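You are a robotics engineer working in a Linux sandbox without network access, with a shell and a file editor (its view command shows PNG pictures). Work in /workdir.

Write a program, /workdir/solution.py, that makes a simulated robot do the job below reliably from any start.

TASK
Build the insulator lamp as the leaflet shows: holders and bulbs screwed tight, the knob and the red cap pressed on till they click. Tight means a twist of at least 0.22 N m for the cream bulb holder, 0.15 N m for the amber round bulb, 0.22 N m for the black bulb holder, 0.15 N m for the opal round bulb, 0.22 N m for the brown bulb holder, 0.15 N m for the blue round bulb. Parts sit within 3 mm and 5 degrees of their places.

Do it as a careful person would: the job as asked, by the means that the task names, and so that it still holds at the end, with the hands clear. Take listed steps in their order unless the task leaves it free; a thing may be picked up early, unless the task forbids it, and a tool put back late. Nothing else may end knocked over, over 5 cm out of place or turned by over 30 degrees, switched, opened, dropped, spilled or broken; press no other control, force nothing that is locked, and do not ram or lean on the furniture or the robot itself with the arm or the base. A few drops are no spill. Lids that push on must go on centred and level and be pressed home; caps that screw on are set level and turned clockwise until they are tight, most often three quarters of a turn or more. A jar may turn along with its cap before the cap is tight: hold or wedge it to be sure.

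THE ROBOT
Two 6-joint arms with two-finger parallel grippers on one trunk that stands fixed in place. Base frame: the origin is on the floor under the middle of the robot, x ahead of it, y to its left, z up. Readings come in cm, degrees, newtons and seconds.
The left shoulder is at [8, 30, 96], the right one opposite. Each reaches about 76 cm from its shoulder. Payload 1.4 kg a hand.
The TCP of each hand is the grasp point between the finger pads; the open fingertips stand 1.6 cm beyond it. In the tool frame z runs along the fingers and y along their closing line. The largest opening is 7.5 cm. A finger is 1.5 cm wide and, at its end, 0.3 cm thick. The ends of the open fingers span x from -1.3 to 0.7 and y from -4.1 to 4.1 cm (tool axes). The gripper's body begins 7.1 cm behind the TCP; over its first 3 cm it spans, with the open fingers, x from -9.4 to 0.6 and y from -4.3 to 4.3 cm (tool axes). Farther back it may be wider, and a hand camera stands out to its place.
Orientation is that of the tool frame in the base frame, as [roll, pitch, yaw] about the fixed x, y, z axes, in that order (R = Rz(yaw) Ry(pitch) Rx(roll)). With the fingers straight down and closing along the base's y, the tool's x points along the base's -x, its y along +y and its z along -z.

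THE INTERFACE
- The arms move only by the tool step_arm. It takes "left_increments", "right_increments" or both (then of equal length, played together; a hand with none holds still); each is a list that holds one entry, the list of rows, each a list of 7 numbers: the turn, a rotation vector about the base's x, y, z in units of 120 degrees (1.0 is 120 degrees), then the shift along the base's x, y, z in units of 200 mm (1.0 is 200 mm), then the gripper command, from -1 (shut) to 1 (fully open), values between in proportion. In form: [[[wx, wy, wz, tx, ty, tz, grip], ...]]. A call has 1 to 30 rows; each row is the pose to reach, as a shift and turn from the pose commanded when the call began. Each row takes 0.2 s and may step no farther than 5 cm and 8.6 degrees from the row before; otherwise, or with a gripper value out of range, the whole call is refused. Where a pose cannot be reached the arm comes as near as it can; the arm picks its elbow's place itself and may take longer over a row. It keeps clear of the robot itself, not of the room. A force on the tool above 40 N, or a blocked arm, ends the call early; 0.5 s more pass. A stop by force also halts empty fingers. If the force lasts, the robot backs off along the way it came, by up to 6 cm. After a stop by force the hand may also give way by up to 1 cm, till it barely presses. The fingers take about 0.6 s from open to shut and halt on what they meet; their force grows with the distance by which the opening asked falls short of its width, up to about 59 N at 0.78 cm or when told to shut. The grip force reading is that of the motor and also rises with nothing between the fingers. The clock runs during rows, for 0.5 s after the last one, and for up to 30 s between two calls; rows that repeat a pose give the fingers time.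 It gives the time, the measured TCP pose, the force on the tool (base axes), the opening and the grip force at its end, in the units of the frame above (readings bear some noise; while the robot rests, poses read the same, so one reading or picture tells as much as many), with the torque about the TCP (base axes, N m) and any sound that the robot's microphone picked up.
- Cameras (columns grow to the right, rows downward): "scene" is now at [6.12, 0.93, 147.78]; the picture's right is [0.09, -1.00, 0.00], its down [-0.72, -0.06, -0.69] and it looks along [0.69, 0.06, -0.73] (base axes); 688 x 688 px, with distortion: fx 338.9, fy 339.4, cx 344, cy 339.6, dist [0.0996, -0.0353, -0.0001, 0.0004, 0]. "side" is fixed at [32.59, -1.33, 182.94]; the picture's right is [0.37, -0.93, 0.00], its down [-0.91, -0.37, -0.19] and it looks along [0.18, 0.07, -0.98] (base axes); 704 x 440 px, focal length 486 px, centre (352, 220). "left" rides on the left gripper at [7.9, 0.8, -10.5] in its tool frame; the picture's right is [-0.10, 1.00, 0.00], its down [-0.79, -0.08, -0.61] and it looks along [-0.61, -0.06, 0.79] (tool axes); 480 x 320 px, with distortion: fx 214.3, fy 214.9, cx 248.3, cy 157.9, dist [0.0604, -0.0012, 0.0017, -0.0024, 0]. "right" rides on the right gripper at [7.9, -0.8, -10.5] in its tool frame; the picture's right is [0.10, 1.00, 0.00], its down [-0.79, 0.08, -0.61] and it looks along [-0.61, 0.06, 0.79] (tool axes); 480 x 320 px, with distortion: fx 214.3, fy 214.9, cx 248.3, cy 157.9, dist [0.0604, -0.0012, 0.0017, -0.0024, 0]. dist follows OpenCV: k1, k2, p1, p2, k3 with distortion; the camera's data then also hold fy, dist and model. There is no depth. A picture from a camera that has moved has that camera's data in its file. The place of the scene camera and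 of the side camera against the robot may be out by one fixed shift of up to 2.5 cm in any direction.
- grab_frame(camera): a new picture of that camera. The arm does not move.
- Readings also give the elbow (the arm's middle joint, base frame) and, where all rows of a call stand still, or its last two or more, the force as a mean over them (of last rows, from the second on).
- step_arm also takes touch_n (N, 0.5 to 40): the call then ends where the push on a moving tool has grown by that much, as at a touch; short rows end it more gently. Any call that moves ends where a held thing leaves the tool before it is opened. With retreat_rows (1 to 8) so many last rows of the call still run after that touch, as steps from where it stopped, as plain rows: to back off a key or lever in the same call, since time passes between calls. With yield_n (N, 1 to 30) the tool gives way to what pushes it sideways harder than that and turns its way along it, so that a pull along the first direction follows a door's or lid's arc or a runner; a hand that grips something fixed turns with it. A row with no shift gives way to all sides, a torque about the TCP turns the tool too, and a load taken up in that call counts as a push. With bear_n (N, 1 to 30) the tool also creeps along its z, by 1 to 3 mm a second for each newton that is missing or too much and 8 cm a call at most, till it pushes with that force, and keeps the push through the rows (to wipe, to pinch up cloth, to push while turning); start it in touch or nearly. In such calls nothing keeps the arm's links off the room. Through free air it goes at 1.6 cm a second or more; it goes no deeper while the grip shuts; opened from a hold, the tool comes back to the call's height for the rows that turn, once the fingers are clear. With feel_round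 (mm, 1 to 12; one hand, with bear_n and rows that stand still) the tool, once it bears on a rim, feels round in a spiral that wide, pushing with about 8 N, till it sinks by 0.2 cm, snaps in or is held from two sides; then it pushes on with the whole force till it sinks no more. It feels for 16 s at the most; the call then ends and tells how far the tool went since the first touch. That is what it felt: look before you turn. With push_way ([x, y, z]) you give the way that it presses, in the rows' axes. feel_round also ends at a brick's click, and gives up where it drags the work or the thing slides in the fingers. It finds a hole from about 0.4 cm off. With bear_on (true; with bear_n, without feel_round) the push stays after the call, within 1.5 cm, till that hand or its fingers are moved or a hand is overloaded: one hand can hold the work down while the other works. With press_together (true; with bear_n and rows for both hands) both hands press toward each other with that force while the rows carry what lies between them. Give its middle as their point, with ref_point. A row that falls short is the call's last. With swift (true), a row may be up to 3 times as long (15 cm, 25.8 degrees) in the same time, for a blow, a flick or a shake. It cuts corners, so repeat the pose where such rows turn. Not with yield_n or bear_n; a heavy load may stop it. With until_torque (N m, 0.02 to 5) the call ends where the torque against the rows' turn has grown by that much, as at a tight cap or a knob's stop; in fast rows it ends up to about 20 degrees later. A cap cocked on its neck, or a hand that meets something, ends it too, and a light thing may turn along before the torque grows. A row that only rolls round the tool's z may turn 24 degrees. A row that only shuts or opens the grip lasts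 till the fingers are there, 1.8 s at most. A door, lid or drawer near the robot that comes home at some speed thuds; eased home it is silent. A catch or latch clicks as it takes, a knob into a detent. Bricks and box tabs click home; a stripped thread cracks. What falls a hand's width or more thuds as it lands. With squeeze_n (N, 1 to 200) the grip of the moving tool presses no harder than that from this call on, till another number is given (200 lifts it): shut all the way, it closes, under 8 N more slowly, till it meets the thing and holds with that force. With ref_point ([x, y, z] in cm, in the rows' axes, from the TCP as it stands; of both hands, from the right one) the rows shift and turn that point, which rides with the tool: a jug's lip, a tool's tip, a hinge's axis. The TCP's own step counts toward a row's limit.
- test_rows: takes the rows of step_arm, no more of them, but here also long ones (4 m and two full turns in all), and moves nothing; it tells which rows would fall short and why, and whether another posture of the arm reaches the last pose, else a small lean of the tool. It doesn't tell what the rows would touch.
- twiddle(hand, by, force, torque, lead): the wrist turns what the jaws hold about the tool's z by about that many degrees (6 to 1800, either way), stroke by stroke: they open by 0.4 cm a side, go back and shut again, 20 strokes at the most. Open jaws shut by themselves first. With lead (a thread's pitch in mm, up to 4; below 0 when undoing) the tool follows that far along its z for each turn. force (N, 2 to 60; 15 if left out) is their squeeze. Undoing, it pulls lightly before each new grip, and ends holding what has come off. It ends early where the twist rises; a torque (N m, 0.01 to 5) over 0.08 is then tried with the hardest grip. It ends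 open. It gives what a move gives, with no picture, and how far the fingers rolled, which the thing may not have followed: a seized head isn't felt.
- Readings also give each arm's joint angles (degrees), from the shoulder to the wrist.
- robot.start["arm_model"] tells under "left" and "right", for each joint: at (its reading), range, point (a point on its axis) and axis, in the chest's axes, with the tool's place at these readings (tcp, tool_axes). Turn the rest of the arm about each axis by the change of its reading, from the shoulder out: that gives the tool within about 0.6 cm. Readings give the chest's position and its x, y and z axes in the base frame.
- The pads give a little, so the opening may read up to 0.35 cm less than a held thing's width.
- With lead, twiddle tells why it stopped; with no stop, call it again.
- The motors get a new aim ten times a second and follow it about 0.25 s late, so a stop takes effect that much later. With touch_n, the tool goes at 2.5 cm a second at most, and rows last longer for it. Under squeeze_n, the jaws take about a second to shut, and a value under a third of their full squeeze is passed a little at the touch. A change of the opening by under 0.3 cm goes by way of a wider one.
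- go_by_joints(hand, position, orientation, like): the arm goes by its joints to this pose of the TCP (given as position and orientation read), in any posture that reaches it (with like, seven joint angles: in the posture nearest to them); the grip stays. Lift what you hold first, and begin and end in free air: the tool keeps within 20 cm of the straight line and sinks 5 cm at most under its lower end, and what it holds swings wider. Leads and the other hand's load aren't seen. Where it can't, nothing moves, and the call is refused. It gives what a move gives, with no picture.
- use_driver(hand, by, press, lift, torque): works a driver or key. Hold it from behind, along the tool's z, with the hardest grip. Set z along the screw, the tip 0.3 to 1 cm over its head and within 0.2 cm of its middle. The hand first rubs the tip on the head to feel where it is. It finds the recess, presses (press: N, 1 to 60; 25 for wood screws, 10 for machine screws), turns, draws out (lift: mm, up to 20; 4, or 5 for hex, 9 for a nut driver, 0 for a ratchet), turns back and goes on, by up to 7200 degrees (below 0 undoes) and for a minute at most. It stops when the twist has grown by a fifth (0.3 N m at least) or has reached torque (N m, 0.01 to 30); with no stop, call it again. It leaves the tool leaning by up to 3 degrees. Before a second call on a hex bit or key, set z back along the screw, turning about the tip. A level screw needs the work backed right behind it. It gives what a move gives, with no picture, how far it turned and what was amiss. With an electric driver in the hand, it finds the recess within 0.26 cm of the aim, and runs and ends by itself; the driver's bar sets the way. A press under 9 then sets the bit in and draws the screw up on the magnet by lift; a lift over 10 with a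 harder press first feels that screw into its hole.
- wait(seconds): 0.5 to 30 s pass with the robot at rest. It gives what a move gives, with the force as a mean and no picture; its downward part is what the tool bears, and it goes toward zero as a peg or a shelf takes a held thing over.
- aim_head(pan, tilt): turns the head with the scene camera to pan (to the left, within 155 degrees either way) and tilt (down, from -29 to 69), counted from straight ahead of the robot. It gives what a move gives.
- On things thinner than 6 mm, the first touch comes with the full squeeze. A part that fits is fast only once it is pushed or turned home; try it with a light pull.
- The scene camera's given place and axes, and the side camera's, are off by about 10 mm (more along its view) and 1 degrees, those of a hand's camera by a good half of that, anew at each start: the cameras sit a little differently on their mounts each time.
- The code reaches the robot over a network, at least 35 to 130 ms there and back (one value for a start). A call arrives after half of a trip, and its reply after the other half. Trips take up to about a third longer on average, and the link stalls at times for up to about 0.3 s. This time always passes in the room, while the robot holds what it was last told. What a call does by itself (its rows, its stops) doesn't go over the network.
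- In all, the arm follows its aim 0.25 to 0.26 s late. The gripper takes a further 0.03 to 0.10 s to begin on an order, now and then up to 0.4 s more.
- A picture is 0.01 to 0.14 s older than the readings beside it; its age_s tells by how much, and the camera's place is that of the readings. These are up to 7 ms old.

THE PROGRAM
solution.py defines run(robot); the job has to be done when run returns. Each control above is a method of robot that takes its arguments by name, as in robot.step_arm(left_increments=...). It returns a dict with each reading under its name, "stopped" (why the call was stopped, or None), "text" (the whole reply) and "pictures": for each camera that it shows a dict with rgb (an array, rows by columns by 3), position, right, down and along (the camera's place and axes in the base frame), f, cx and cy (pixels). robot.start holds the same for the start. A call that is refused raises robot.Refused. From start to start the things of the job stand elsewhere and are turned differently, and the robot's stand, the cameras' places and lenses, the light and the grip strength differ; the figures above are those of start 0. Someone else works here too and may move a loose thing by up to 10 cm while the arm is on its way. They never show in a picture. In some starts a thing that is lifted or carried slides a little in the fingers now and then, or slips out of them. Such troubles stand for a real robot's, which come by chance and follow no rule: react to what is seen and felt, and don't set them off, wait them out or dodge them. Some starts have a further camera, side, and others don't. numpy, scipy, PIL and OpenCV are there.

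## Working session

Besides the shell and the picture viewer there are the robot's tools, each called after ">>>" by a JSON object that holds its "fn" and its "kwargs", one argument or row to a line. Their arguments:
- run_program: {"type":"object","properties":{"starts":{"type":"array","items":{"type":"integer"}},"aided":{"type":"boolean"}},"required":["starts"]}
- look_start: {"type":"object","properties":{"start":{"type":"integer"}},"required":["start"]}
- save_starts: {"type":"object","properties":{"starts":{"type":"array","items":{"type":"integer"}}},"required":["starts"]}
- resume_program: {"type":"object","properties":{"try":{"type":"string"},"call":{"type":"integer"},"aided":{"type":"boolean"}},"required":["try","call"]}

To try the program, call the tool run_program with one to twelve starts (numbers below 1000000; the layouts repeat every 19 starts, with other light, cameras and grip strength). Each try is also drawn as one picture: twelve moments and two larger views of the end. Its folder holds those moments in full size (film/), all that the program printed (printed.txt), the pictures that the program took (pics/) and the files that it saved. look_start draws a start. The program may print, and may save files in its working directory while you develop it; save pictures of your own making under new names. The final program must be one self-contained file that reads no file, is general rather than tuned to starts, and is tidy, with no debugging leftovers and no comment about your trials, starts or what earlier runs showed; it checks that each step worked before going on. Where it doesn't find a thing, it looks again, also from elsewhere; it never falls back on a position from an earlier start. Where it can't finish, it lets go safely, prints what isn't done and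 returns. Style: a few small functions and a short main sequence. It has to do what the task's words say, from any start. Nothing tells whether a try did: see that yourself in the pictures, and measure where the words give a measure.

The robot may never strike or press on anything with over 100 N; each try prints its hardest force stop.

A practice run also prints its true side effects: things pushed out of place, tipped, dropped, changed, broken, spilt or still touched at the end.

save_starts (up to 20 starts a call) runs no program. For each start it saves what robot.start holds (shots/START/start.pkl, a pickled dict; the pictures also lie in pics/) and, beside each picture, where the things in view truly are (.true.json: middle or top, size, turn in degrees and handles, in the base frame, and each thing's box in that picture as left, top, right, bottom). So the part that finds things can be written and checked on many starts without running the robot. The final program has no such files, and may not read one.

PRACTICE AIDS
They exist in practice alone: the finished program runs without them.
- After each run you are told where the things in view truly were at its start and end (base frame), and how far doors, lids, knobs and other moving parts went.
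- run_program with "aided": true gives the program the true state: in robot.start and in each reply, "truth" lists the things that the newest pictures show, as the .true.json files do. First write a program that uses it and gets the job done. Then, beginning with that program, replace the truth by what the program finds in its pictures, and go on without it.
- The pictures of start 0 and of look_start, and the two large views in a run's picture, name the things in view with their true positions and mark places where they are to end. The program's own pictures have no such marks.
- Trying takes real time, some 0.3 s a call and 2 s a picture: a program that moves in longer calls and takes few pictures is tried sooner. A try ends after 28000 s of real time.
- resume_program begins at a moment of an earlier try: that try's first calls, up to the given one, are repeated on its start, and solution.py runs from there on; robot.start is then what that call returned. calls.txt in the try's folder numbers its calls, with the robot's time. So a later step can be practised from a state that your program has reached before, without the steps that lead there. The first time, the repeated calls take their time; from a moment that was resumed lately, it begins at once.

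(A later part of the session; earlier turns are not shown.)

>>> {"fn": "run_program", "kwargs": {
  "starts": [39,40,41,42,43,44,45,46,49,50,51,57],
  "aided": true
}}

```text
start 39: the program ran to its end; ended at 771 s after 399 calls; force stops 0; side effects: none; picture: runs/016_start39/film.png
truly, at the start (base frame, cm): oak lamp base middle [48.3, -1.6, 81.5], turned 91.0 degrees; brass cup middle [29.6, 38.2, 74.6], turned -121.0 degrees; brown insulator middle [40.4, 36.3, 75.8], turned -99.0 degrees; brass cup middle [52.3, 26.8, 74.6], turned 7.0 degrees; white insulator middle [21.8, 39.8, 75.8], turned -94.0 degrees; steel collar middle [35.3, -7.7, 74.7], turned 27.0 degrees; green insulator middle [27.2, 20.9, 75.8], turned -88.0 degrees; brass cup middle [24.5, 3.6, 74.6], turned 52.0 degrees; copper sleeve middle [30.2, -31.1, 75.4], turned -96.0 degrees; white insulator middle [43.0, 22.0, 75.8], turned -147.0 degrees; cream bulb holder middle [24.1, -28.7, 76.5], turned -92.0 degrees; amber round bulb middle [30.6, -14.3, 77.8], turned -48.0 degrees; black bulb holder middle [31.7, -0.8, 76.5], turned -103.0 degrees; opal round bulb middle [52.6, -27.4, 77.8], turned 35.0 degrees; brown bulb holder middle [27.7, -41.4, 76.5], turned 129.0 degrees; blue round bulb middle [36.1, -37.0, 77.8], turned -145.0 degrees
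truly, at the end (base frame, cm): oak lamp base middle [48.3, -1.6, 81.5], turned 91.0 degrees; brass cup middle [46.6, 8.5, 78.8], turned -105.0 degrees; brown insulator middle [47.2, -11.9, 81.2], turned -152.0 degrees; brass cup middle [47.2, -11.8, 78.8], turned -30.0 degrees; white insulator middle [46.7, 8.5, 84.0], turned -41.0 degrees; steel collar middle [46.9, -1.5, 83.7], turned 43.0 degrees; green insulator middle [47.0, -1.6, 86.2], turned -124.0 degrees; brass cup middle [47.0, -1.7, 78.8], turned 139.0 degrees; copper sleeve middle [46.6, 8.6, 80.8], turned -105.0 degrees; white insulator middle [46.9, -1.7, 81.2], turned -172.0 degrees; cream bulb holder middle [24.2, -28.7, 76.5], turned -92.0 degrees; amber round bulb middle [30.6, -14.3, 77.8], turned -48.0 degrees; black bulb holder middle [31.7, -0.8, 76.5], turned -103.0 degrees; opal round bulb middle [52.6, -27.4, 77.8], turned 35.0 degrees; brown bulb holder middle [27.7, -41.4, 76.5], turned 129.0 degrees; blue round bulb middle [36.1, -37.0, 77.8], turned -145.0 degrees
Trouble: the red cap slipped out of the fingers
Trouble: the fingers did not shut on the red cap
Trouble: the brown insulator slipped out of the fingers
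Trouble: the cream holder slipped out of the fingers
Trouble: no hand can fetch the cream holder
Trouble: no hand can fetch the cream holder
Trouble: no hand can fetch the cream holder
Trouble: no hand can fetch the cream holder
Trouble: no hand can fetch the cream holder
Trouble: no hand can fetch the cream holder
Trouble: no hand can fetch the cream holder
FAILED 11

start 40: the program ran to its end; ended at 1328 s after 696 calls; force stops 0; side effects: none; picture: runs/016_start40/film.png
truly, at the start (base frame, cm): oak lamp base middle [56.2, 10.8, 81.5], turned -94.0 degrees; brass cup middle [61.3, 32.7, 74.6], turned -15.0 degrees; brown insulator middle [37.2, 42.6, 75.8], turned -173.0 degrees; brass cup middle [40.9, 20.0, 74.6], turned 71.0 degrees; white insulator middle [53.4, 46.5, 75.8], turned -121.0 degrees; steel collar middle [30.9, -5.7, 74.7], turned 142.0 degrees; green insulator middle [35.0, 27.4, 75.8], turned -112.0 degrees; brass cup middle [39.4, 12.6, 74.6], turned 12.0 degrees; copper sleeve middle [41.1, 26.5, 75.4], turned -37.0 degrees; white insulator middle [50.1, 35.7, 75.8], turned 174.0 degrees; cream bulb holder middle [41.2, -21.1, 76.5], turned -88.0 degrees; amber round bulb middle [34.0, -25.0, 77.8], turned 27.0 degrees; black bulb holder middle [38.5, -5.6, 76.5], turned -7.0 degrees; opal round bulb middle [45.6, -11.5, 77.8], turned 148.0 degrees; brown bulb holder middle [51.2, -37.4, 76.5], turned -121.0 degrees; blue round bulb middle [67.4, -11.7, 77.8], turned 153.0 degrees
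truly, at the end (base frame, cm): oak lamp base middle [56.2, 10.8, 81.5], turned -94.0 degrees; brass cup middle [58.4, 20.9, 78.8], turned -23.0 degrees; brown insulator middle [58.3, 20.9, 81.2], turned 160.0 degrees; brass cup middle [56.9, 0.6, 78.8], turned 45.0 degrees; white insulator middle [57.6, 10.8, 81.2], turned -169.0 degrees; green insulator middle [57.6, 10.7, 86.2], turned -102.0 degrees; brass cup middle [57.7, 10.8, 78.8], turned -15.0 degrees; copper sleeve middle [56.9, 0.5, 80.8], turned -44.0 degrees; white insulator middle [56.9, 0.5, 84.0], turned -138.0 degrees; cream bulb holder middle [58.4, 20.9, 85.9], turned -57.0 degrees; amber round bulb middle [34.0, -25.0, 77.8], turned 27.0 degrees; black bulb holder middle [38.5, -5.6, 76.5], turned -7.0 degrees; opal round bulb middle [45.6, -11.5, 77.8], turned 148.0 degrees; brown bulb holder middle [51.2, -37.4, 76.5], turned -121.0 degrees; blue round bulb middle [67.4, -11.7, 77.8], turned 153.0 degrees; black dimmer knob middle [52.1, 5.9, 79.3], turned -6.0 degrees
Trouble: the black knob slipped out of the fingers
Trouble: the brass cup slipped out of the fingers
Trouble: the brass cup did not stay where it was put
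Trouble: the white insulator slipped out of the fingers
Trouble: the copper sleeve slipped out of the fingers
Trouble: the cream holder is not where it was
Trouble: the cream holder is not between the fingers
Trouble: the cream holder is not where it was
Trouble: the cream holder is not where it was
Trouble: the cream holder is not between the fingers
Trouble: the cream holder is not where it was
Trouble: the cream holder is not where it was
Trouble: the cream holder is not between the fingers
FAILED 11

start 41: the program ran to its end; ended at 1955 s after 1137 calls; force stops 0; side effects: none; picture: runs/016_start41/film.png
truly, at the start (base frame, cm): oak lamp base middle [48.0, 10.0, 81.5], turned -90.0 degrees; brass cup middle [36.7, 40.9, 74.6], turned -57.0 degrees; brown insulator middle [44.8, 50.0, 75.8], turned 163.0 degrees; brass cup middle [57.6, 39.5, 74.6], turned 5.0 degrees; white insulator middle [46.7, 32.7, 75.8], turned 121.0 degrees; steel collar middle [59.2, 10.9, 74.7], turned 36.0 degrees; green insulator middle [32.1, 13.6, 75.8], turned 8.0 degrees; brass cup middle [37.1, 31.0, 74.6], turned -118.0 degrees; copper sleeve middle [37.7, 11.5, 75.4], turned 170.0 degrees; white insulator middle [57.0, 30.1, 75.8], turned -67.0 degrees; cream bulb holder middle [31.1, 6.4, 76.5], turned -146.0 degrees; amber round bulb middle [31.7, -25.1, 77.8], turned -35.0 degrees; black bulb holder middle [40.5, -21.9, 76.5], turned 111.0 degrees; opal round bulb middle [58.6, -32.6, 77.8], turned -133.0 degrees; brown bulb holder middle [31.3, -33.5, 76.5], turned 3.0 degrees; blue round bulb middle [32.6, -2.8, 77.8], turned -32.0 degrees
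truly, at the end (base frame, cm): oak lamp base middle [48.0, 10.0, 81.5], turned -90.0 degrees; brass cup middle [49.4, -0.3, 78.8], turned -151.0 degrees; brown insulator middle [49.3, 20.1, 81.2], turned 125.0 degrees; brass cup middle [49.4, 9.9, 78.8], turned -36.0 degrees; white insulator middle [49.5, 10.0, 81.2], turned 88.0 degrees; steel collar middle [49.5, 10.0, 83.7], turned 88.0 degrees; green insulator middle [49.4, 9.9, 86.2], turned 36.0 degrees; brass cup middle [49.4, 20.1, 78.8], turned -131.0 degrees; copper sleeve middle [49.4, -0.2, 80.8], turned 161.0 degrees; white insulator middle [49.4, -0.3, 84.0], turned 160.0 degrees; cream bulb holder middle [49.4, 20.2, 85.5], turned -123.0 degrees; amber round bulb middle [49.4, 20.2, 89.0], turned -146.0 degrees; black bulb holder middle [49.4, 10.0, 90.5], turned 117.0 degrees; opal round bulb middle [49.4, 10.0, 94.0], turned 105.0 degrees; brown bulb holder middle [49.4, -0.2, 88.3], turned -34.0 degrees; blue round bulb middle [49.4, -0.2, 91.8], turned 157.0 degrees
Trouble: the brass cup is not where it was
Trouble: the brass cup slipped out of the fingers
Trouble: the steel collar slipped out of the fingers
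Trouble: the white insulator slipped out of the fingers
Trouble: the black holder slipped out of the fingers
Trouble: the blue bulb slipped out of the fingers

start 42: the program ran to its end; ended at 1870 s after 1057 calls; force stops 0; side effects: none; picture: runs/016_start42/film.png
truly, at the start (base frame, cm): oak lamp base middle [47.7, 11.4, 81.5], turned -97.0 degrees; brass cup middle [48.6, 48.9, 74.6], turned 128.0 degrees; brown insulator middle [61.6, 32.5, 75.8], turned 75.0 degrees; brass cup middle [33.8, 35.5, 74.6], turned -173.0 degrees; white insulator middle [29.2, 46.2, 75.8], turned -98.0 degrees; steel collar middle [34.4, 26.5, 74.7], turned 98.0 degrees; green insulator middle [46.1, 34.2, 75.8], turned 162.0 degrees; brass cup middle [29.9, 9.6, 74.6], turned -69.0 degrees; copper sleeve middle [40.3, 34.7, 75.4], turned -168.0 degrees; white insulator middle [36.5, 42.9, 75.8], turned -89.0 degrees; cream bulb holder middle [34.9, -14.3, 76.5], turned 91.0 degrees; amber round bulb middle [56.3, -28.3, 77.8], turned -88.0 degrees; black bulb holder middle [35.3, -32.4, 76.5], turned -18.0 degrees; opal round bulb middle [29.6, -7.8, 77.8], turned 93.0 degrees; brown bulb holder middle [62.3, -5.1, 76.5], turned 72.0 degrees; blue round bulb middle [28.4, 0.2, 77.8], turned -10.0 degrees
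truly, at the end (base frame, cm): oak lamp base middle [47.7, 11.4, 81.5], turned -97.0 degrees; brass cup middle [50.4, 21.4, 78.8], turned 93.0 degrees; brown insulator middle [50.5, 21.3, 81.2], turned 61.0 degrees; brass cup middle [47.8, 1.0, 78.8], turned 73.0 degrees; white insulator middle [49.1, 11.3, 81.2], turned 131.0 degrees; steel collar middle [49.1, 11.1, 83.7], turned 39.0 degrees; green insulator middle [49.1, 11.1, 86.2], turned 135.0 degrees; brass cup middle [49.1, 11.2, 78.8], turned -27.0 degrees; copper sleeve middle [47.7, 1.1, 80.8], turned 76.0 degrees; white insulator middle [47.7, 1.2, 84.0], turned -66.0 degrees; cream bulb holder middle [50.4, 21.3, 85.5], turned 118.0 degrees; amber round bulb middle [50.4, 21.3, 89.0], turned 133.0 degrees; black bulb holder middle [49.1, 11.2, 90.5], turned 38.0 degrees; opal round bulb middle [49.1, 11.2, 94.0], turned -30.0 degrees; brown bulb holder middle [47.7, 1.1, 88.3], turned 64.0 degrees; blue round bulb middle [47.7, 1.1, 91.8], turned 153.0 degrees
Trouble: the brass cup slipped out of the fingers
Trouble: the copper sleeve is not where it was
Trouble: the white insulator slipped out of the fingers
Trouble: the white insulator is not where it was
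Trouble: the brown holder slipped out of the fingers

start 43: the program ran to its end; ended at 1559 s after 993 calls; force stops 0; side effects: none; picture: runs/016_start43/film.png
truly, at the start (base frame, cm): oak lamp base middle [57.0, 1.1, 81.5], turned -91.0 degrees; brass cup middle [50.3, 23.8, 74.6], turned 55.0 degrees; brown insulator middle [47.5, 32.8, 75.8], turned 176.0 degrees; brass cup middle [42.3, -0.9, 74.6], turned 88.0 degrees; white insulator middle [72.1, 25.4, 75.8], turned 9.0 degrees; steel collar middle [41.9, 11.2, 74.7], turned 129.0 degrees; green insulator middle [59.2, 23.3, 75.8], turned -45.0 degrees; brass cup middle [38.1, 19.9, 74.6], turned 86.0 degrees; copper sleeve middle [41.2, -19.0, 75.4], turned -85.0 degrees; white insulator middle [71.4, 33.9, 75.8], turned 172.0 degrees; cream bulb holder middle [75.6, -28.2, 76.5], turned -18.0 degrees; amber round bulb middle [37.9, -39.0, 77.8], turned -153.0 degrees; black bulb holder middle [46.8, -16.5, 76.5], turned 8.0 degrees; opal round bulb middle [67.8, -20.8, 77.8], turned 79.0 degrees; brown bulb holder middle [76.1, -15.8, 76.5], turned -72.0 degrees; blue round bulb middle [46.1, -31.3, 77.8], turned 73.0 degrees
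truly, at the end (base frame, cm): oak lamp base middle [56.9, 1.1, 81.5], turned -90.0 degrees; brass cup middle [58.2, -9.2, 78.8], turned 21.0 degrees; brown insulator middle [58.3, 11.2, 81.2], turned 151.0 degrees; brass cup middle [58.3, 11.3, 78.8], turned 115.0 degrees; white insulator middle [58.1, -9.1, 84.0], turned -9.0 degrees; steel collar middle [58.4, 1.1, 83.7], turned 111.0 degrees; green insulator middle [58.3, 1.1, 86.2], turned -62.0 degrees; brass cup middle [58.2, 1.1, 78.8], turned 59.0 degrees; copper sleeve middle [58.2, -9.1, 80.8], turned -72.0 degrees; white insulator middle [58.3, 1.1, 81.2], turned -175.0 degrees; cream bulb holder middle [58.3, 11.3, 85.5], turned 13.0 degrees; amber round bulb middle [37.9, -39.0, 77.8], turned -153.0 degrees; black bulb holder middle [58.3, 1.1, 90.5], turned -3.0 degrees; opal round bulb middle [58.0, -36.6, 78.3], turned 97.0 degrees; brown bulb holder middle [58.2, -9.1, 88.3], turned 35.0 degrees; blue round bulb middle [46.1, -31.3, 77.8], turned 73.0 degrees
Trouble: the brass cup is not where it was
Trouble: the hand does not get to the white insulator
Trouble: the cream holder did not stay where it was put
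Trouble: the hand does not get to the cream holder
Trouble: the hand does not get to the black holder
Trouble: the base is not where it was
Trouble: the brown holder is not where it was
Trouble: the hand does not get to the brown holder
Trouble: the hand does not get to the brown holder
Trouble: the hand does not get to the brown holder
Trouble: the brown holder is not where it was
Trouble: the hand does not get to the brown holder
Trouble: the brown holder is not where it was
FAILED 13

start 44: the program ran to its end; ended at 2138 s after 1386 calls; force stops 0; side effects: none; picture: runs/016_start44/film.png
truly, at the start (base frame, cm): oak lamp base middle [67.6, 10.9, 81.5], turned -105.0 degrees; brass cup middle [51.4, 13.8, 74.6], turned -37.0 degrees; brown insulator middle [42.8, 23.3, 75.8], turned -126.0 degrees; brass cup middle [65.6, 33.5, 74.6], turned 1.0 degrees; white insulator middle [48.7, 39.0, 75.8], turned -1.0 degrees; steel collar middle [42.6, 32.4, 74.7], turned 88.0 degrees; green insulator middle [55.6, 37.6, 75.8], turned -19.0 degrees; brass cup middle [57.1, 48.0, 74.6], turned 76.0 degrees; copper sleeve middle [44.4, 11.8, 75.4], turned -12.0 degrees; white insulator middle [74.7, 46.5, 75.8], turned 55.0 degrees; cream bulb holder middle [46.3, -33.1, 76.5], turned 22.0 degrees; amber round bulb middle [44.3, -8.7, 77.8], turned -70.0 degrees; black bulb holder middle [41.5, 3.5, 76.5], turned 149.0 degrees; opal round bulb middle [53.4, -21.8, 77.8], turned 152.0 degrees; brown bulb holder middle [44.7, -23.2, 76.5], turned 143.0 degrees; blue round bulb middle [49.0, 5.5, 77.8], turned 30.0 degrees
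truly, at the end (base frame, cm): oak lamp base middle [67.5, 10.9, 81.5], turned -105.0 degrees; brass cup middle [68.9, 10.5, 78.8], turned -31.0 degrees; brown insulator middle [71.5, 20.4, 81.2], turned -123.0 degrees; brass cup middle [66.2, 0.7, 78.8], turned -54.0 degrees; white insulator middle [68.9, 10.5, 81.2], turned -30.0 degrees; steel collar middle [68.9, 10.5, 83.7], turned 69.0 degrees; green insulator middle [69.0, 10.5, 86.2], turned -45.0 degrees; brass cup middle [71.5, 20.4, 78.8], turned 52.0 degrees; copper sleeve middle [66.2, 0.8, 80.8], turned -29.0 degrees; white insulator middle [66.2, 0.7, 84.0], turned 16.0 degrees; cream bulb holder middle [71.5, 20.4, 85.5], turned 173.0 degrees; amber round bulb middle [71.5, 20.4, 89.0], turned 162.0 degrees; black bulb holder middle [68.9, 10.6, 90.5], turned 136.0 degrees; opal round bulb middle [68.9, 10.6, 94.0], turned 19.0 degrees; brown bulb holder middle [66.2, 0.7, 88.3], turned 136.0 degrees; blue round bulb middle [66.2, 0.7, 91.8], turned -130.0 degrees
Trouble: the base is not where it was
Trouble: the cream holder did not stay where it was put
Trouble: the hand does not get to the cream holder
Trouble: the hand does not get to the cream holder
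Trouble: the hand does not get to the black holder
Trouble: the hand does not get to the black holder
Trouble: the hand does not get to the black holder
Trouble: the opal bulb did not stay where it was put

start 45: the program ran to its end; ended at 1879 s after 1115 calls; force stops 0; side effects: none; picture: runs/016_start45/film.png
truly, at the start (base frame, cm): oak lamp base middle [51.2, -5.5, 81.5], turned -95.0 degrees; brass cup middle [32.2, 23.1, 74.6], turned 83.0 degrees; brown insulator middle [44.0, 19.7, 75.8], turned -59.0 degrees; brass cup middle [32.0, 6.4, 74.6], turned -131.0 degrees; white insulator middle [60.8, 18.5, 75.8], turned 70.0 degrees; steel collar middle [38.7, 8.2, 74.7], turned 26.0 degrees; green insulator middle [38.2, -1.0, 75.8], turned -174.0 degrees; brass cup middle [36.1, -13.4, 74.6], turned 121.0 degrees; copper sleeve middle [61.6, 0.9, 75.4], turned -140.0 degrees; white insulator middle [47.5, 30.2, 75.8], turned -107.0 degrees; cream bulb holder middle [36.5, -36.8, 76.5], turned -39.0 degrees; amber round bulb middle [47.2, -34.8, 77.8], turned 14.0 degrees; black bulb holder middle [42.9, -45.9, 76.5], turned 105.0 degrees; opal round bulb middle [66.8, -23.8, 77.8], turned -75.0 degrees; brown bulb holder middle [38.2, -28.7, 76.5], turned 44.0 degrees; blue round bulb middle [64.5, -48.0, 77.8], turned 5.0 degrees
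truly, at the end (base frame, cm): oak lamp base middle [51.2, -5.5, 81.5], turned -95.0 degrees; brass cup middle [52.7, -5.6, 78.8], turned 49.0 degrees; brown insulator middle [53.6, 4.5, 81.2], turned -71.0 degrees; brass cup middle [53.5, 4.6, 78.8], turned -109.0 degrees; white insulator middle [52.6, -5.6, 81.2], turned 44.0 degrees; steel collar middle [52.6, -5.6, 83.7], turned 5.0 degrees; green insulator middle [52.7, -5.6, 86.2], turned 171.0 degrees; brass cup middle [51.8, -15.9, 78.8], turned 128.0 degrees; copper sleeve middle [51.7, -15.8, 80.8], turned -174.0 degrees; white insulator middle [51.8, -15.8, 84.0], turned -149.0 degrees; cream bulb holder middle [53.5, 4.5, 85.5], turned -9.0 degrees; amber round bulb middle [53.5, 4.5, 89.0], turned -110.0 degrees; black bulb holder middle [52.6, -5.6, 90.5], turned 121.0 degrees; opal round bulb middle [52.6, -5.6, 94.0], turned 143.0 degrees; brown bulb holder middle [51.8, -15.8, 88.3], turned 41.0 degrees; blue round bulb middle [51.8, -15.8, 91.8], turned -126.0 degrees
Trouble: the white insulator slipped out of the fingers
Trouble: the hand does not get to the amber bulb

start 46: the program ran to its end; ended at 2229 s after 1393 calls; force stops 0; side effects: none; picture: runs/016_start46/film.png
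truly, at the start (base frame, cm): oak lamp base middle [58.0, 15.0, 81.5], turned -90.0 degrees; brass cup middle [46.4, 48.5, 74.6], turned -119.0 degrees; brown insulator middle [43.8, 29.7, 75.8], turned -152.0 degrees; brass cup middle [43.0, 13.3, 74.6], turned -68.0 degrees; white insulator middle [53.7, 38.4, 75.8], turned -148.0 degrees; steel collar middle [36.4, 18.6, 74.7], turned -176.0 degrees; green insulator middle [69.3, 16.7, 75.8], turned 111.0 degrees; brass cup middle [69.1, 37.4, 74.6], turned 79.0 degrees; copper sleeve middle [47.5, -1.0, 75.4], turned -60.0 degrees; white insulator middle [65.5, 49.2, 75.8], turned 137.0 degrees; cream bulb holder middle [49.3, -14.3, 76.5], turned 9.0 degrees; amber round bulb middle [67.9, -7.1, 77.8], turned 87.0 degrees; black bulb holder middle [40.7, -12.7, 76.5], turned -167.0 degrees; opal round bulb middle [63.2, -29.5, 77.8], turned -108.0 degrees; brown bulb holder middle [45.4, 5.6, 76.5], turned 59.0 degrees; blue round bulb middle [37.6, -25.2, 77.8], turned 162.0 degrees
truly, at the end (base frame, cm): oak lamp base middle [57.9, 15.0, 81.5], turned -90.0 degrees; brass cup middle [59.3, 14.9, 78.8], turned -177.0 degrees; brown insulator middle [59.5, 25.1, 81.2], turned -161.0 degrees; brass cup middle [59.4, 25.2, 78.8], turned -48.0 degrees; white insulator middle [59.4, 15.0, 81.2], turned -175.0 degrees; steel collar middle [59.2, 15.0, 83.7], turned -169.0 degrees; green insulator middle [59.3, 14.9, 86.2], turned 121.0 degrees; brass cup middle [59.3, 4.8, 78.8], turned 71.0 degrees; copper sleeve middle [59.3, 4.8, 80.8], turned -25.0 degrees; white insulator middle [59.2, 4.8, 84.0], turned 90.0 degrees; cream bulb holder middle [59.4, 25.2, 85.5], turned 29.0 degrees; amber round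 bulb middle [59.4, 25.2, 89.0], turned -56.0 degrees; black bulb holder middle [59.3, 15.0, 90.5], turned -165.0 degrees; opal round bulb middle [59.3, 15.0, 94.0], turned 128.0 degrees; brown bulb holder middle [59.2, 4.8, 88.3], turned 53.0 degrees; blue round bulb middle [59.2, 4.8, 91.8], turned 32.0 degrees
Trouble: the steel collar slipped out of the fingers
Trouble: the steel collar slipped out of the fingers
Trouble: the base is not where it was
Trouble: the hand does not get to the amber bulb
Trouble: row 1 steps farther than a row can; nothing moved
Trouble: the hand does not get to the opal bulb
Trouble: the hand does not get to the blue bulb

start 49: the program ran to its end; ended at 2064 s after 1280 calls; force stops 0; side effects: none; picture: runs/016_start49/film.png
truly, at the start (base frame, cm): oak lamp base middle [53.0, 10.0, 81.5], turned -90.0 degrees; brass cup middle [64.5, 39.6, 74.6], turned -101.0 degrees; brown insulator middle [41.9, 18.2, 75.8], turned -59.0 degrees; brass cup middle [49.1, 33.5, 74.6], turned 158.0 degrees; white insulator middle [41.7, 29.7, 75.8], turned -5.0 degrees; steel collar middle [51.5, 46.8, 74.7], turned 55.0 degrees; green insulator middle [65.2, 26.7, 75.8], turned 157.0 degrees; brass cup middle [30.1, 3.0, 74.6], turned -20.0 degrees; copper sleeve middle [62.4, 16.9, 75.4], turned 3.0 degrees; white insulator middle [67.3, 47.6, 75.8], turned 50.0 degrees; cream bulb holder middle [35.1, -29.4, 76.5], turned -81.0 degrees; amber round bulb middle [65.3, -15.7, 77.8], turned 125.0 degrees; black bulb holder middle [38.0, -22.2, 76.5], turned 47.0 degrees; opal round bulb middle [70.6, -25.9, 77.8], turned -79.0 degrees; brown bulb holder middle [60.0, -37.6, 76.5], turned -126.0 degrees;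 blue round bulb middle [41.7, -14.6, 77.8], turned 149.0 degrees
truly, at the end (base frame, cm): oak lamp base middle [53.0, 10.0, 81.5], turned -90.0 degrees; brass cup middle [54.3, 10.0, 78.8], turned -158.0 degrees; brown insulator middle [54.4, 20.1, 81.2], turned -51.0 degrees; brass cup middle [54.3, 20.2, 78.8], turned 144.0 degrees; white insulator middle [54.4, 9.9, 81.2], turned -30.0 degrees; steel collar middle [54.5, 10.0, 83.7], turned 10.0 degrees; green insulator middle [54.3, 10.1, 86.2], turned 142.0 degrees; brass cup middle [54.5, -0.2, 78.8], turned 5.0 degrees; copper sleeve middle [54.5, -0.2, 80.8], turned -32.0 degrees; white insulator middle [54.5, -0.2, 84.0], turned 5.0 degrees; cream bulb holder middle [54.4, 20.2, 85.5], turned -78.0 degrees; amber round bulb middle [54.4, 20.2, 89.0], turned 6.0 degrees; black bulb holder middle [54.4, 10.0, 90.5], turned 26.0 degrees; opal round bulb middle [54.4, 10.0, 94.0], turned 123.0 degrees; brown bulb holder middle [54.4, -0.2, 88.3], turned -100.0 degrees; blue round bulb middle [54.4, -0.2, 91.8], turned -12.0 degrees
Trouble: the green insulator slipped out of the fingers
Trouble: the hand does not get to the black holder
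Trouble: the brown holder is not where it was
Trouble: the hand does not get to the amber bulb
Trouble: the opal bulb did not stay where it was put
Trouble: the blue bulb did not stay where it was put

start 50: the program ran to its end; ended at 2117 s after 1239 calls; force stops 0; side effects: none; picture: runs/016_start50/film.png
truly, at the start (base frame, cm): oak lamp base middle [53.4, 4.8, 81.5], turned -91.0 degrees; brass cup middle [41.3, 19.4, 74.6], turned -83.0 degrees; brown insulator middle [44.7, 30.7, 75.8], turned -1.0 degrees; brass cup middle [50.5, 39.5, 74.6], turned 122.0 degrees; white insulator middle [62.2, 42.4, 75.8], turned -74.0 degrees; steel collar middle [63.5, 2.2, 74.7], turned 17.0 degrees; green insulator middle [35.3, 43.2, 75.8], turned -47.0 degrees; brass cup middle [53.6, 27.3, 74.6], turned -100.0 degrees; copper sleeve middle [34.3, 1.9, 75.4], turned 152.0 degrees; white insulator middle [60.4, 33.6, 75.8], turned 171.0 degrees; cream bulb holder middle [34.1, -16.3, 76.5], turned -153.0 degrees; amber round bulb middle [45.7, -19.9, 77.8], turned -11.0 degrees; black bulb holder middle [38.6, -26.7, 76.5], turned 88.0 degrees; opal round bulb middle [33.2, -35.3, 77.8], turned -179.0 degrees; brown bulb holder middle [41.1, -0.9, 76.5], turned 171.0 degrees; blue round bulb middle [66.9, -12.9, 77.8], turned -82.0 degrees
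truly, at the end (base frame, cm): oak lamp base middle [50.1, 5.1, 81.5], turned -87.0 degrees; brass cup middle [52.2, -5.1, 78.8], turned -112.0 degrees; brown insulator middle [51.0, 15.4, 81.2], turned -18.0 degrees; brass cup middle [50.9, 15.3, 78.8], turned 98.0 degrees; white insulator middle [52.2, -5.0, 84.0], turned -109.0 degrees; steel collar middle [51.6, 5.3, 83.7], turned -13.0 degrees; green insulator middle [51.6, 5.1, 86.2], turned -93.0 degrees; brass cup middle [51.6, 5.2, 78.8], turned -82.0 degrees; copper sleeve middle [52.2, -5.1, 80.8], turned 138.0 degrees; white insulator middle [51.6, 5.2, 81.2], turned 141.0 degrees; cream bulb holder middle [50.9, 15.4, 85.5], turned -130.0 degrees; amber round bulb middle [50.9, 15.4, 89.0], turned -142.0 degrees; black bulb holder middle [51.5, 5.2, 90.5], turned 106.0 degrees; opal round bulb middle [51.5, 5.2, 94.0], turned 91.0 degrees; brown bulb holder middle [52.2, -5.0, 88.3], turned 169.0 degrees; blue round bulb middle [52.2, -5.0, 91.8], turned 110.0 degrees
Trouble: the base is not where it was
Trouble: the base is not where it was
Trouble: the copper sleeve slipped out of the fingers
Trouble: the steel collar is not between the fingers
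Trouble: the white insulator slipped out of the fingers
Trouble: the brown holder is not where it was
Trouble: the hand does not get to the brown holder
Trouble: the brown holder is not where it was
Trouble: the hand does not get to the brown holder
Trouble: the opal bulb is not between the fingers
Trouble: the opal bulb is not where it was

start 51: the program ran to its end; ended at 884 s after 550 calls; force stops 0; side effects: none; picture: runs/016_start51/film.png
truly, at the start (base frame, cm): oak lamp base middle [58.0, 5.0, 81.5], turned -90.0 degrees; brass cup middle [58.1, 25.0, 74.6], turned -78.0 degrees; brown insulator middle [42.7, 27.6, 75.8], turned -116.0 degrees; brass cup middle [53.9, 42.9, 74.6], turned -115.0 degrees; white insulator middle [51.0, 29.2, 75.8], turned -98.0 degrees; steel collar middle [42.6, 3.9, 74.7], turned 1.0 degrees; green insulator middle [42.7, 18.2, 75.8], turned 143.0 degrees; brass cup middle [38.3, 35.3, 74.6], turned 166.0 degrees; copper sleeve middle [40.3, -5.7, 75.4], turned -138.0 degrees; white insulator middle [58.4, 32.4, 75.8], turned 115.0 degrees; cream bulb holder middle [43.5, -11.6, 76.5], turned -168.0 degrees; amber round bulb middle [46.6, -31.8, 77.8], turned -50.0 degrees; black bulb holder middle [72.6, -0.8, 76.5], turned -137.0 degrees; opal round bulb middle [73.8, -17.1, 77.8], turned 81.0 degrees; brown bulb holder middle [39.0, -36.4, 76.5], turned 38.0 degrees; blue round bulb middle [48.3, -23.2, 77.8], turned 5.0 degrees
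truly, at the end (base frame, cm): oak lamp base middle [55.8, 7.7, 81.5], turned -91.0 degrees; brass cup middle [56.9, -2.4, 78.8], turned -51.0 degrees; brown insulator middle [57.4, 17.8, 81.2], turned -122.0 degrees; brass cup middle [57.4, 17.8, 78.8], turned -149.0 degrees; white insulator middle [56.9, -2.6, 84.0], turned -130.0 degrees; steel collar middle [57.2, 7.6, 83.7], turned 11.0 degrees; green insulator middle [57.1, 7.7, 86.2], turned 136.0 degrees; brass cup middle [57.2, 7.6, 78.8], turned 158.0 degrees; copper sleeve middle [56.9, -2.5, 80.8], turned -137.0 degrees; white insulator middle [57.2, 7.7, 81.2], turned 94.0 degrees; cream bulb holder middle [57.4, 17.9, 85.5], turned -144.0 degrees; amber round bulb middle [46.6, -31.8, 77.8], turned -50.0 degrees; black bulb holder middle [72.6, -0.8, 76.5], turned -137.0 degrees; opal round bulb middle [73.8, -17.1, 77.8], turned 81.0 degrees; brown bulb holder middle [39.0, -36.4, 76.5], turned 38.0 degrees; blue round bulb middle [48.3, -23.2, 77.8], turned 5.0 degrees
Trouble: the base is not where it was
Trouble: the cream holder is not between the fingers
Trouble: the hand does not get to the cream holder
Trouble: stopped in row 3 (left hand): the arm was blocked (hand on something outside); the commanded pose is now the measured one
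Trouble: the cream holder is not where it was
Trouble: no hand can fetch the black holder
Trouble: no hand can fetch the black holder
Trouble: no hand can fetch the black holder
Trouble: no hand can fetch the black holder
Trouble: no hand can fetch the black holder
Trouble: no hand can fetch the black holder
Trouble: no hand can fetch the black holder
Trouble: no hand can fetch the black holder
FAILED 12

start 57: the program ran to its end; ended at 881 s after 525 calls; force stops 0; side effects: none; picture: runs/016_start57/film.png
truly, at the start (base frame, cm): oak lamp base middle [63.0, 10.0, 81.5], turned -90.0 degrees; brass cup middle [51.0, 30.6, 74.6], turned -140.0 degrees; brown insulator middle [67.3, 35.2, 75.8], turned 162.0 degrees; brass cup middle [69.5, 43.8, 74.6], turned -47.0 degrees; white insulator middle [49.6, 38.3, 75.8], turned -20.0 degrees; steel collar middle [58.7, 31.6, 74.7], turned -174.0 degrees; green insulator middle [44.6, 18.4, 75.8], turned 46.0 degrees; brass cup middle [52.2, 8.2, 74.6], turned 177.0 degrees; copper sleeve middle [43.1, -0.6, 75.4], turned 101.0 degrees; white insulator middle [59.0, 40.6, 75.8], turned -106.0 degrees; cream bulb holder middle [42.8, -25.1, 76.5], turned 86.0 degrees; amber round bulb middle [55.9, -28.5, 77.8], turned -86.0 degrees; black bulb holder middle [43.1, 4.6, 76.5], turned 96.0 degrees; opal round bulb middle [50.8, 0.9, 77.8], turned -87.0 degrees; brown bulb holder middle [51.2, -18.1, 76.5], turned -125.0 degrees; blue round bulb middle [75.2, -10.2, 77.8], turned -70.0 degrees
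truly, at the end (base frame, cm): oak lamp base middle [63.0, 10.0, 81.5], turned -90.0 degrees; brass cup middle [64.3, 20.2, 78.8], turned -162.0 degrees; brown insulator middle [64.4, 20.2, 81.2], turned 147.0 degrees; brass cup middle [64.5, 10.0, 78.8], turned -80.0 degrees; white insulator middle [64.3, 10.1, 81.2], turned -53.0 degrees; steel collar middle [64.3, 10.0, 83.7], turned 165.0 degrees; green insulator middle [64.4, 10.0, 86.2], turned 44.0 degrees; brass cup middle [64.4, -0.2, 78.8], turned -140.0 degrees; copper sleeve middle [64.4, -0.2, 80.8], turned 94.0 degrees; white insulator middle [64.5, -0.2, 84.0], turned -147.0 degrees; cream bulb holder middle [64.4, 20.2, 85.9], turned 126.0 degrees; amber round bulb middle [55.9, -28.5, 77.8], turned -86.0 degrees; black bulb holder middle [43.1, 4.6, 76.5], turned 96.0 degrees; opal round bulb middle [50.8, 0.9, 77.8], turned -87.0 degrees; brown bulb holder middle [51.2, -18.1, 76.5], turned -125.0 degrees; blue round bulb middle [75.2, -10.2, 77.8], turned -70.0 degrees
Trouble: the brass cup does not show in the fingers
Trouble: the brass cup slipped out of the fingers
Trouble: the copper sleeve slipped out of the fingers
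Trouble: the cream holder is not where it was
Trouble: the cream holder is not where it was
Trouble: the cream holder is not where it was
Trouble: the cream holder is not where it was
Trouble: the cream holder is not where it was
Trouble: the cream holder is not where it was
Trouble: the cream holder is not where it was
Trouble: the cream holder is not where it was
FAILED 11
```

```bash
cd /workdir && mv runs/sol015.py runs/sol016.py; awk '/^====== 11/,0' runs/016_start57/dbg.txt | cut -c1-230 | head -50
```

```text
====== 11 Step(name='cream holder', peg='short rod', seat=4.8) real 1411
CHECKPOINT 11 call 426 clock 717.7
  endangered blue bulb [ 76.   -10.74  74.  ] 7.464268526523075
  aside? blue bulb 7.464268526561951 5.464268526523075
PICK cream holder left [ 43.35 -25.39  74.  ] cost 0.05 tilt 45 yaw -60
  look #428 q 0.67 m 0.65 s 0.88 [ 43.27 -25.38  74.  ] err[ 0.47 -0.28  0.  ] tilt 0 z 74.0 base err[ 0.67 -0.32]  n4
  at [ 0.24 -0.    0.19] 0.78 #435 t733 F[ 1.3 -3.4 -0.5] T[ 0.    0.02 -0.05] w5.0 g0.1
  held #438 q 0.68/0.68 moved [0.01 0.01 0.07] [ 0.13 -0.65] axis [ 0.26 -0.31] err[ 0.44 -0.21  0.11] tilt 1 z 79.0 base err[ 0.66 -0.34]  n3
FIT Step(name='cream holder', peg='short rod', seat=4.8) cost 0.10 tilt 44 yaw 10
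  held #440 q 0.80/0.80 moved [-0.    0.    0.01] [ 0.08 -0.06] axis [-0.95  0.18] err[ 0.64 -0.19  0.03] tilt 1 z 87.6 base err[ 0.67 -0.24] bi70 gi59 sc47 wi80 bb80 n5
  held #442 q 0.87/0.87 moved [ 0.   -0.    0.01] [-0.04 -0.01] axis [-0.08  0.  ] err[ 0.6  -0.27  0.05] tilt 0 z 85.3 base err[ 0.68 -0.25] bi72 gi58 sc63 wi40 bb73 n5
  lined up [-0.06 -0.01 -0.31] #444 t746 F[-1.1  0.7  0.6] T[ 0.   -0.01  0.01] w3.74 g45.1
   probe -0.15 0
    sink [-0.26 -0.07  0.38] out -0.10 r 0.2 [-2.8  0.3  1.9] [0.33 0.16]
  held #446 q 0.86/0.86 moved [ 0.  0. -0.] [0.06 0.03] axis [0.21 0.09] err[ 0.67 -0.24  0.  ] tilt 0 z 83.4 base err[ 0.71 -0.25] bi60 bc61 gi62 sc77 wi60 bc51 bb71 n7
  started [-0.21  0.15  0.41] #448 t754 F[-0.5  1.   0.8] T[-0.09  0.3   0.11] w3.74 g44.5
  pull 0.08084367934790748 #450 t756 F[ 2.  -1.3 -5. ] T[-0.15 -0.15 -0.04] w3.74 g44.8
  look #454 q 0.62 m 0.56 s 1.00 [ 1.44 10.28  9.42] err[ 0.76 -0.22  0.02] tilt 0 z 83.4 base err[ 0.67 -0.3 ] ch62 gi79 sc84 wi61 bc67 bb69 wi87 bk88 cs90 bc60 n11
TIGHTEN cream holder left cost 2.82 120 tilt 50 yaw 50
  moving [0.07 0.05 0.22]
  moving [0.01 0.01 0.17]
  look #458 q 0.17 m 0.14 s 0.73 [ 1.44 10.28  9.42] err[ 0.76 -0.22  0.02] tilt 0 z 83.4 base err[ 0.67 -0.3 ] ch17 n1
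TROUBLE the cream holder is not where it was 
   #460 > left hand out of reach, approached as far as the arm can: row 1 (row 1: the arm can't take that pose from this posture; short by 1.1 cm and 0.0 degrees)
TIGHTEN cream holder left cost 3.04 120 tilt 50 yaw 50
  moving [0.1  0.17 0.3 ]
  unclear 0.12 #465 1
  look #467 q 0.18 m 0.15 s 0.79 [ 1.44 10.28  9.42] err[ 0.78 -0.21  0.02] tilt 0 z 83.4 base err[ 0.67 -0.28] ch18 n1
TROUBLE the cream holder is not where it was 
   #469 > left hand out of reach, approached as far as the arm can: row 3 (row 3: the arm can't take that pose from this posture; short by 1.6 cm and 1.0 degrees)
TIGHTEN cream holder left cost 3.05 120 tilt 50 yaw 50
  moving [0.17 0.04 0.26]
  unclear 0.15 #474 1
  look #476 q 0.15 m 0.13 s 0.82 [ 1.44 10.28  9.42] err[ 0.78 -0.21  0.02] tilt 0 z 83.4 base err[ 0.66 -0.28] ch15 n1
TROUBLE the cream holder is not where it was 
   #478 > left hand out of reach, approached as far as the arm can: row 1 (row 1: the arm can't take that pose from this posture; short by 1.1 cm and 1.0 degrees)
TIGHTEN cream holder left cost 3.04 120 tilt 50 yaw 50
  moving [0.1  0.03 0.31]
  moving [0.04 0.02 0.35]
  moving [ 0.02 -0.04  0.2 ]
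  look #485 q 0.16 m 0.13 s 0.76 [ 1.44 10.28  9.42] err[ 0.77 -0.22  0.02] tilt 0 z 83.4 base err[ 0.65 -0.29] ch16 n1
TROUBLE the cream holder is not where it was 
TIGHTEN cream holder left cost 3.04 120 tilt 50 yaw 50
  moving [0.08 0.03 0.31]
  moving [ 0.09 -0.    0.26]
  look #493 q 0.13 m 0.11 s 0.74 [ 1.44 10.28  9.42] err[ 0.77 -0.22  0.02] tilt 0 z 83.4 base err[ 0.65 -0.29] ch13 n1
TROUBLE the cream holder is not where it was 
  tight travel -0.1 of -0.1
TIGHTEN cream holder left cost 3.05 120 tilt 50 yaw 49
  moving [0.07 0.07 0.2 ]
```

```bash
cd /workdir && awk '/^====== 13/,0' runs/016_start43/dbg.txt | cut -c1-230 | grep -v sink | head -70
```

```text
====== 13 Step(name='brown holder', peg='third rod', seat=7.6) real 2219
CHECKPOINT 13 call 734 clock 1156.6
PICK brown holder right [ 76.22 -16.02  74.  ] cost 0.79 tilt 60 yaw 36
  unclear 0.37 #736 1
  look #738 q 0.73 m 0.68 s 0.78 [ 76.41 -16.02  74.  ] err[ 0.31 -0.22  0.  ] tilt 0 z 74.0 base err[ 0.13 -0.11]  n1
  at [ 0.05  0.05 -0.04] 0.78 #743 t1168 F[ 0.5 -0.4 -0.2] T[-0.03  0.02 -0.06] w5.02 g0.0
  held #746 q 0.78/0.78 moved [-0.03 -0.01  0.13] [-0.22  1.94] axis [2.15 1.34] err[ 0.61 -0.15 -0.04] tilt 1 z 79.1 base err[ 0.13 -0.11]  n0
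FIT Step(name='brown holder', peg='third rod', seat=7.6) cost 0.08 tilt 61 yaw 44
  moving [ 0.14 -0.    0.22]
  moving [0.04 0.02 0.24]
  held #750 q 0.78/0.78 moved [0.02 0.   0.  ] [-0.12  0.2 ] axis [1.42 0.75] err[-2.52 -0.92 -4.44] tilt 6 z 93.3 base err[ 0.13 -0.11] bh2 gi23 wi38 sc32 wi11 ch31 bb26 bi30 rc32 bc58 n10
TROUBLE the base is not where it was 
SET DOWN brown holder [36. 30. 74.] [0. 0. 1.] cost 1.02 0 False tilt 62 yaw 65
  held #753 q 0.81/0.81 moved [ 0.02  0.   -0.  ] [-0.   -0.01] axis [0.14 0.2 ] err[-0.06 -0.09  0.63] tilt 1 z 79.2 base err[ 0.14 -0.11]  n0
  held #755 q 0.83/0.83 moved [ 0.01  0.   -0.  ] [0.   0.02] axis [0.27 0.47] err[-0.15 -0.    0.72] tilt 1 z 76.6 base err[ 0.14 -0.11]  n0
  down [36.48 31.01 74.6 ] [-0.02 -0.05  1.  ] [-0.92  0.42 -0.01 -0.11 -0.25 -0.58] #759 t1188 F[-1.5 -0.3  2. ] T[-0.05  0.07  0.  ] w3.65 g44.2
  moving [ 0.15 -0.03 -0.05]
  look #764 q 0.69 m 0.37 s 0.88 [36.54 30.91 74.  ] err[-0.06 -0.29  0.  ] tilt 0 z 74.0 base err[ 0.11 -0.12]  n1
PICK brown holder right [36.5  30.96 74.  ] cost 0.11 tilt 50 yaw 65
  look #770 q 0.75 m 0.57 s 0.85 [36.37 31.03 74.  ] err[-0.23 -0.17  0.  ] tilt 0 z 74.0 base err[ 0.07 -0.12]  n1
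  at [ 0.06 -0.01 -0.05] 0.83 #778 t1220 F[ 0.2 -0.1 -0.9] T[0.01 0.02 0.01] w4.94 g0.0
  held #781 q 0.77/0.77 moved [0.01 0.02 0.11] [0.17 0.4 ] axis [0.43 0.67] err[-0.15 -0.25  0.27] tilt 0 z 79.4 base err[ 0.07 -0.12]  n0
FIT Step(name='brown holder', peg='third rod', seat=7.6) cost 0.11 tilt 51 yaw 44
  held #783 q 0.82/0.82 moved [-0.  0.  0.] [0.01 0.1 ] axis [-0.63 -0.72] err[ 0.11 -0.15 -0.05] tilt 2 z 90.6 base err[-0.02 -0.17] bh67 gi73 wi82 sc70 wi45 ch58 bb77 bi52 rc82 bc56 n10
  held #785 q 0.73/0.73 moved [-0.  0.  0.] [ 0.02 -0.04] axis [ 0.56 -0.06] err[ 0.15 -0.23 -0.03] tilt 0 z 87.9 base err[-0.   -0.16] bh85 gi74 wi41 sc85 wi64 bc62 bb82 ch65 rc67 bi63 bc59 n11
  lined up [-0.06 -0.05 -0.12] #787 t1232 F[ 0.1 -0.7 -0.7] T[-0.02  0.04 -0.01] w3.67 g43.8
   probe -0.15 0
  held #789 q 0.84/0.84 moved [-0.02  0.    0.  ] [0.03 0.34] axis [ 0.04 -0.29] err[ 0.16 -0.19 -0.03] tilt 0 z 86.2 base err[ 0.   -0.18] bh75 gi74 wi46 sc89 wi80 bc60 bk92 bb79 ch56 rc68 bi68 bc52 n12
  started [ 0.06 -0.22  0.29] #791 t1240 F[-0.9  0.7  1.7] T[-0.12 -0.13  0.03] w3.67 g43.9
  pull 0.08198038528193763 #793 t1242 F[ 3.8  0.6 -6.5] T[-0.18 -0.28 -0.05] w3.67 g43.2
  look #797 q 0.66 m 0.52 s 0.88 [  1.44 -10.25  12.25] err[ 0.11 -0.29  0.05] tilt 0 z 86.2 base err[ 0.03 -0.22] bh66 bh70 gi68 n3
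TIGHTEN brown holder right cost 2.76 110 tilt 40 yaw 80
  moving [0.23 0.12 0.06]
  moving [ 0.15  0.06 -0.14]
  moving [-0.02 -0.03 -0.32]
  look #802 q 0.19 m 0.14 s 0.87 [  1.44 -10.25  12.25] err[ 0.11 -0.29  0.05] tilt 0 z 86.2 base err[ 0.03 -0.22] bh19 bh19 gi34 bk14 bb21 rc26 n6
TROUBLE the brown holder is not where it was 
TIGHTEN brown holder right cost 2.94 110 tilt 40 yaw 79
  unclear 0.32 #808 8
  look #810 q 0.72 m 0.59 s 0.92 [  1.46 -10.25  12.24] err[ 0.33 -0.09  0.04] tilt 0 z 86.2 base err[ 0.22 -0.02] bh67 bh72 gi73 wi92 bc66 ch81 bk94 bb59 rc58 n9
  at [ 0.04 -0.01 -0.07] 0.66 #817 t1275 F[-5.  -0.9 -1.4] T[-0.02 -0.02  0.01] w4.94 g0.2
  stroke -110 total 110 height 0.46 False [ 0.41 -0.13  0.15  0.09  0.23 -0.13] #819 t1280 F[-4.4 -2.5 -0.5] T[ 0.01 -0.45  0.02] w3.72 g45.5
  at [0.09 0.03 0.2 ] 0.69 #827 t1290 F[-2.  -0.5 -0.4] T[-0.01  0.01 -0.01] w4.73 g0.0
  stroke -110 total 220 height 0.42 False [ 0.12 -0.56 -0.53  0.13  0.06  0.07] #829 t1295 F[-3.8 -3.2 -1.4] T[ 0.06 -0.2   0.04] w3.67 g45.7
  at [-0.03 -0.03  0.01] 0.71 #836 t1303 F[ 1.6  0.2 -0.1] T[0.01 0.05 0.  ] w4.78 g0.0
  stroke -110 total 330 height 0.39 False [-0.21 -1.25  0.15  0.3  -0.11 -0.14] #838 t1308 F[-0.5  0.5  0. ] T[ 0.31 -0.08  0.07] w3.7 g44.8
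  at [-0.17 -0.18 -0.55] 0.67 #846 t1318 F[-5.4 -1.9 -0.4] T[ 0.   -0.02  0.03] w4.8 g0.0
TROUBLE the hand does not get to the brown holder 
TIGHTEN brown holder right cost 3.00 110 tilt 40 yaw 80
  unclear 0.21 #852 6
  look #854 q 0.70 m 0.58 s 0.98 [  1.45 -10.26  12.16] err[0.52 0.02 0.06] tilt 0 z 86.1 base err[0.39 0.08] bh67 bh70 gi74 wi93 bc63 bk89 ch68 bb60 rc65 n9
  at [-0.21 -0.01 -0.61] 0.67 #862 t1343 F[-1.  -0.1  0.6] T[ 0.02  0.03 -0.02] w4.99 g0.1
TROUBLE the hand does not get to the brown holder 
TIGHTEN brown holder right cost 3.06 120 tilt 50 yaw 85
  look #868 q 0.69 m 0.55 s 0.92 [  1.45 -10.26  12.16] err[0.53 0.08 0.06] tilt 0 z 86.1 base err[0.38 0.13] bh70 bh69 rc74 bb68 n4
  at [-0.1   0.11 -0.26] 0.68 #876 t1366 F[5.8 1.3 0.8] T[-0.02  0.05 -0.06] w5.02 g0.1
  stroke -121 total 121 height 0.37 False [-0.27 -1.12  1.26  0.05  0.29 -0.12] #878 t1372 F[-6.5 -5.2 -1.2] T[ 0.47 -0.7   0.08] w3.72 g43.7
  at [ 0.06 -0.01 -0.1 ] 0.79 #886 t1382 F[-0.2  0.9 -0.2] T[0.01 0.01 0.03] w4.8 g0.0
  stroke -121 total 242 height 0.33 False [-0.54 -1.35  0.69  0.21  0.09 -0.07] #888 t1387 F[-7.4 -4.2 -1.9] T[ 0.31 -0.59 -0.01] w3.7 g44.8
  at [-0.17 -0.04 -0.4 ] 0.74 #896 t1398 F[ 2.1  1.1 -0.7] T[-0.03  0.    0.  ] w4.8 g0.0
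  stroke -121 total 363 height 0.28 False [ 0.09 -0.46  0.92  0.15  0.04 -0.07] #898 t1403 F[-6.2 -3.6  0.6] T[ 0.2  -0.52  0.05] w3.65 g45.2
  at [-0.06  0.13 -0.16] 0.80 #906 t1414 F[ 0.   0.1 -0.1] T[-0.02  0.01  0.  ] w4.75 g0.0
  stroke -121 total 484 height 0.24 False [-0.28 -1.09  0.73  0.11  0.11 -0.15] #908 t1419 F[-7.3 -4.3 -1.9] T[ 0.29 -0.62  0.01] w3.65 g45.3
  at [-0.02 -0.04 -0.11] 0.79 #916 t1429 F[ 0.   0.8 -0.4] T[-0.02 -0.02  0.02] w4.75 g0.0
  stroke -120 total 605 height 0.20 False [ 0.17 -0.42  0.42  0.23  0.1  -0.11] #918 t1434 F[-3.7 -3.1 -0.8] T[ 0.03 -0.47 -0.04] w3.67 g45.5
  at [-0.1   0.05  0.02] 0.80 #925 t1443 F[ 1.3 -0.6 -0.5] T[0.06 0.01 0.  ] w4.78 g0.1
  stroke -120 total 724 height 0.16 False [-0.19 -1.09 -0.31  0.23 -0.09 -0.09] #927 t1449 F[-4.9 -3.2 -1.7] T[ 0.18 -0.27  0.08] w3.65 g44.6
  at [ 0.17 -0.1   0.14] 0.78 #935 t1459 F[2.2 0.6 0. ] T[-0.02  0.03  0.02] w4.75 g0.0
  stroke -120 total 844 height 0.13 False [ 0.1  -0.37 -0.41  0.19  0.05 -0.09] #937 t1464 F[-2.1 -1.4 -1. ] T[-0.13 -0.08  0.02] w3.67 g45.5
  at [ 0.05 -0.02  0.39] 0.82 #944 t1473 F[1.  0.5 1.2] T[-0.02  0.   -0.02] w4.78 g0.0
```

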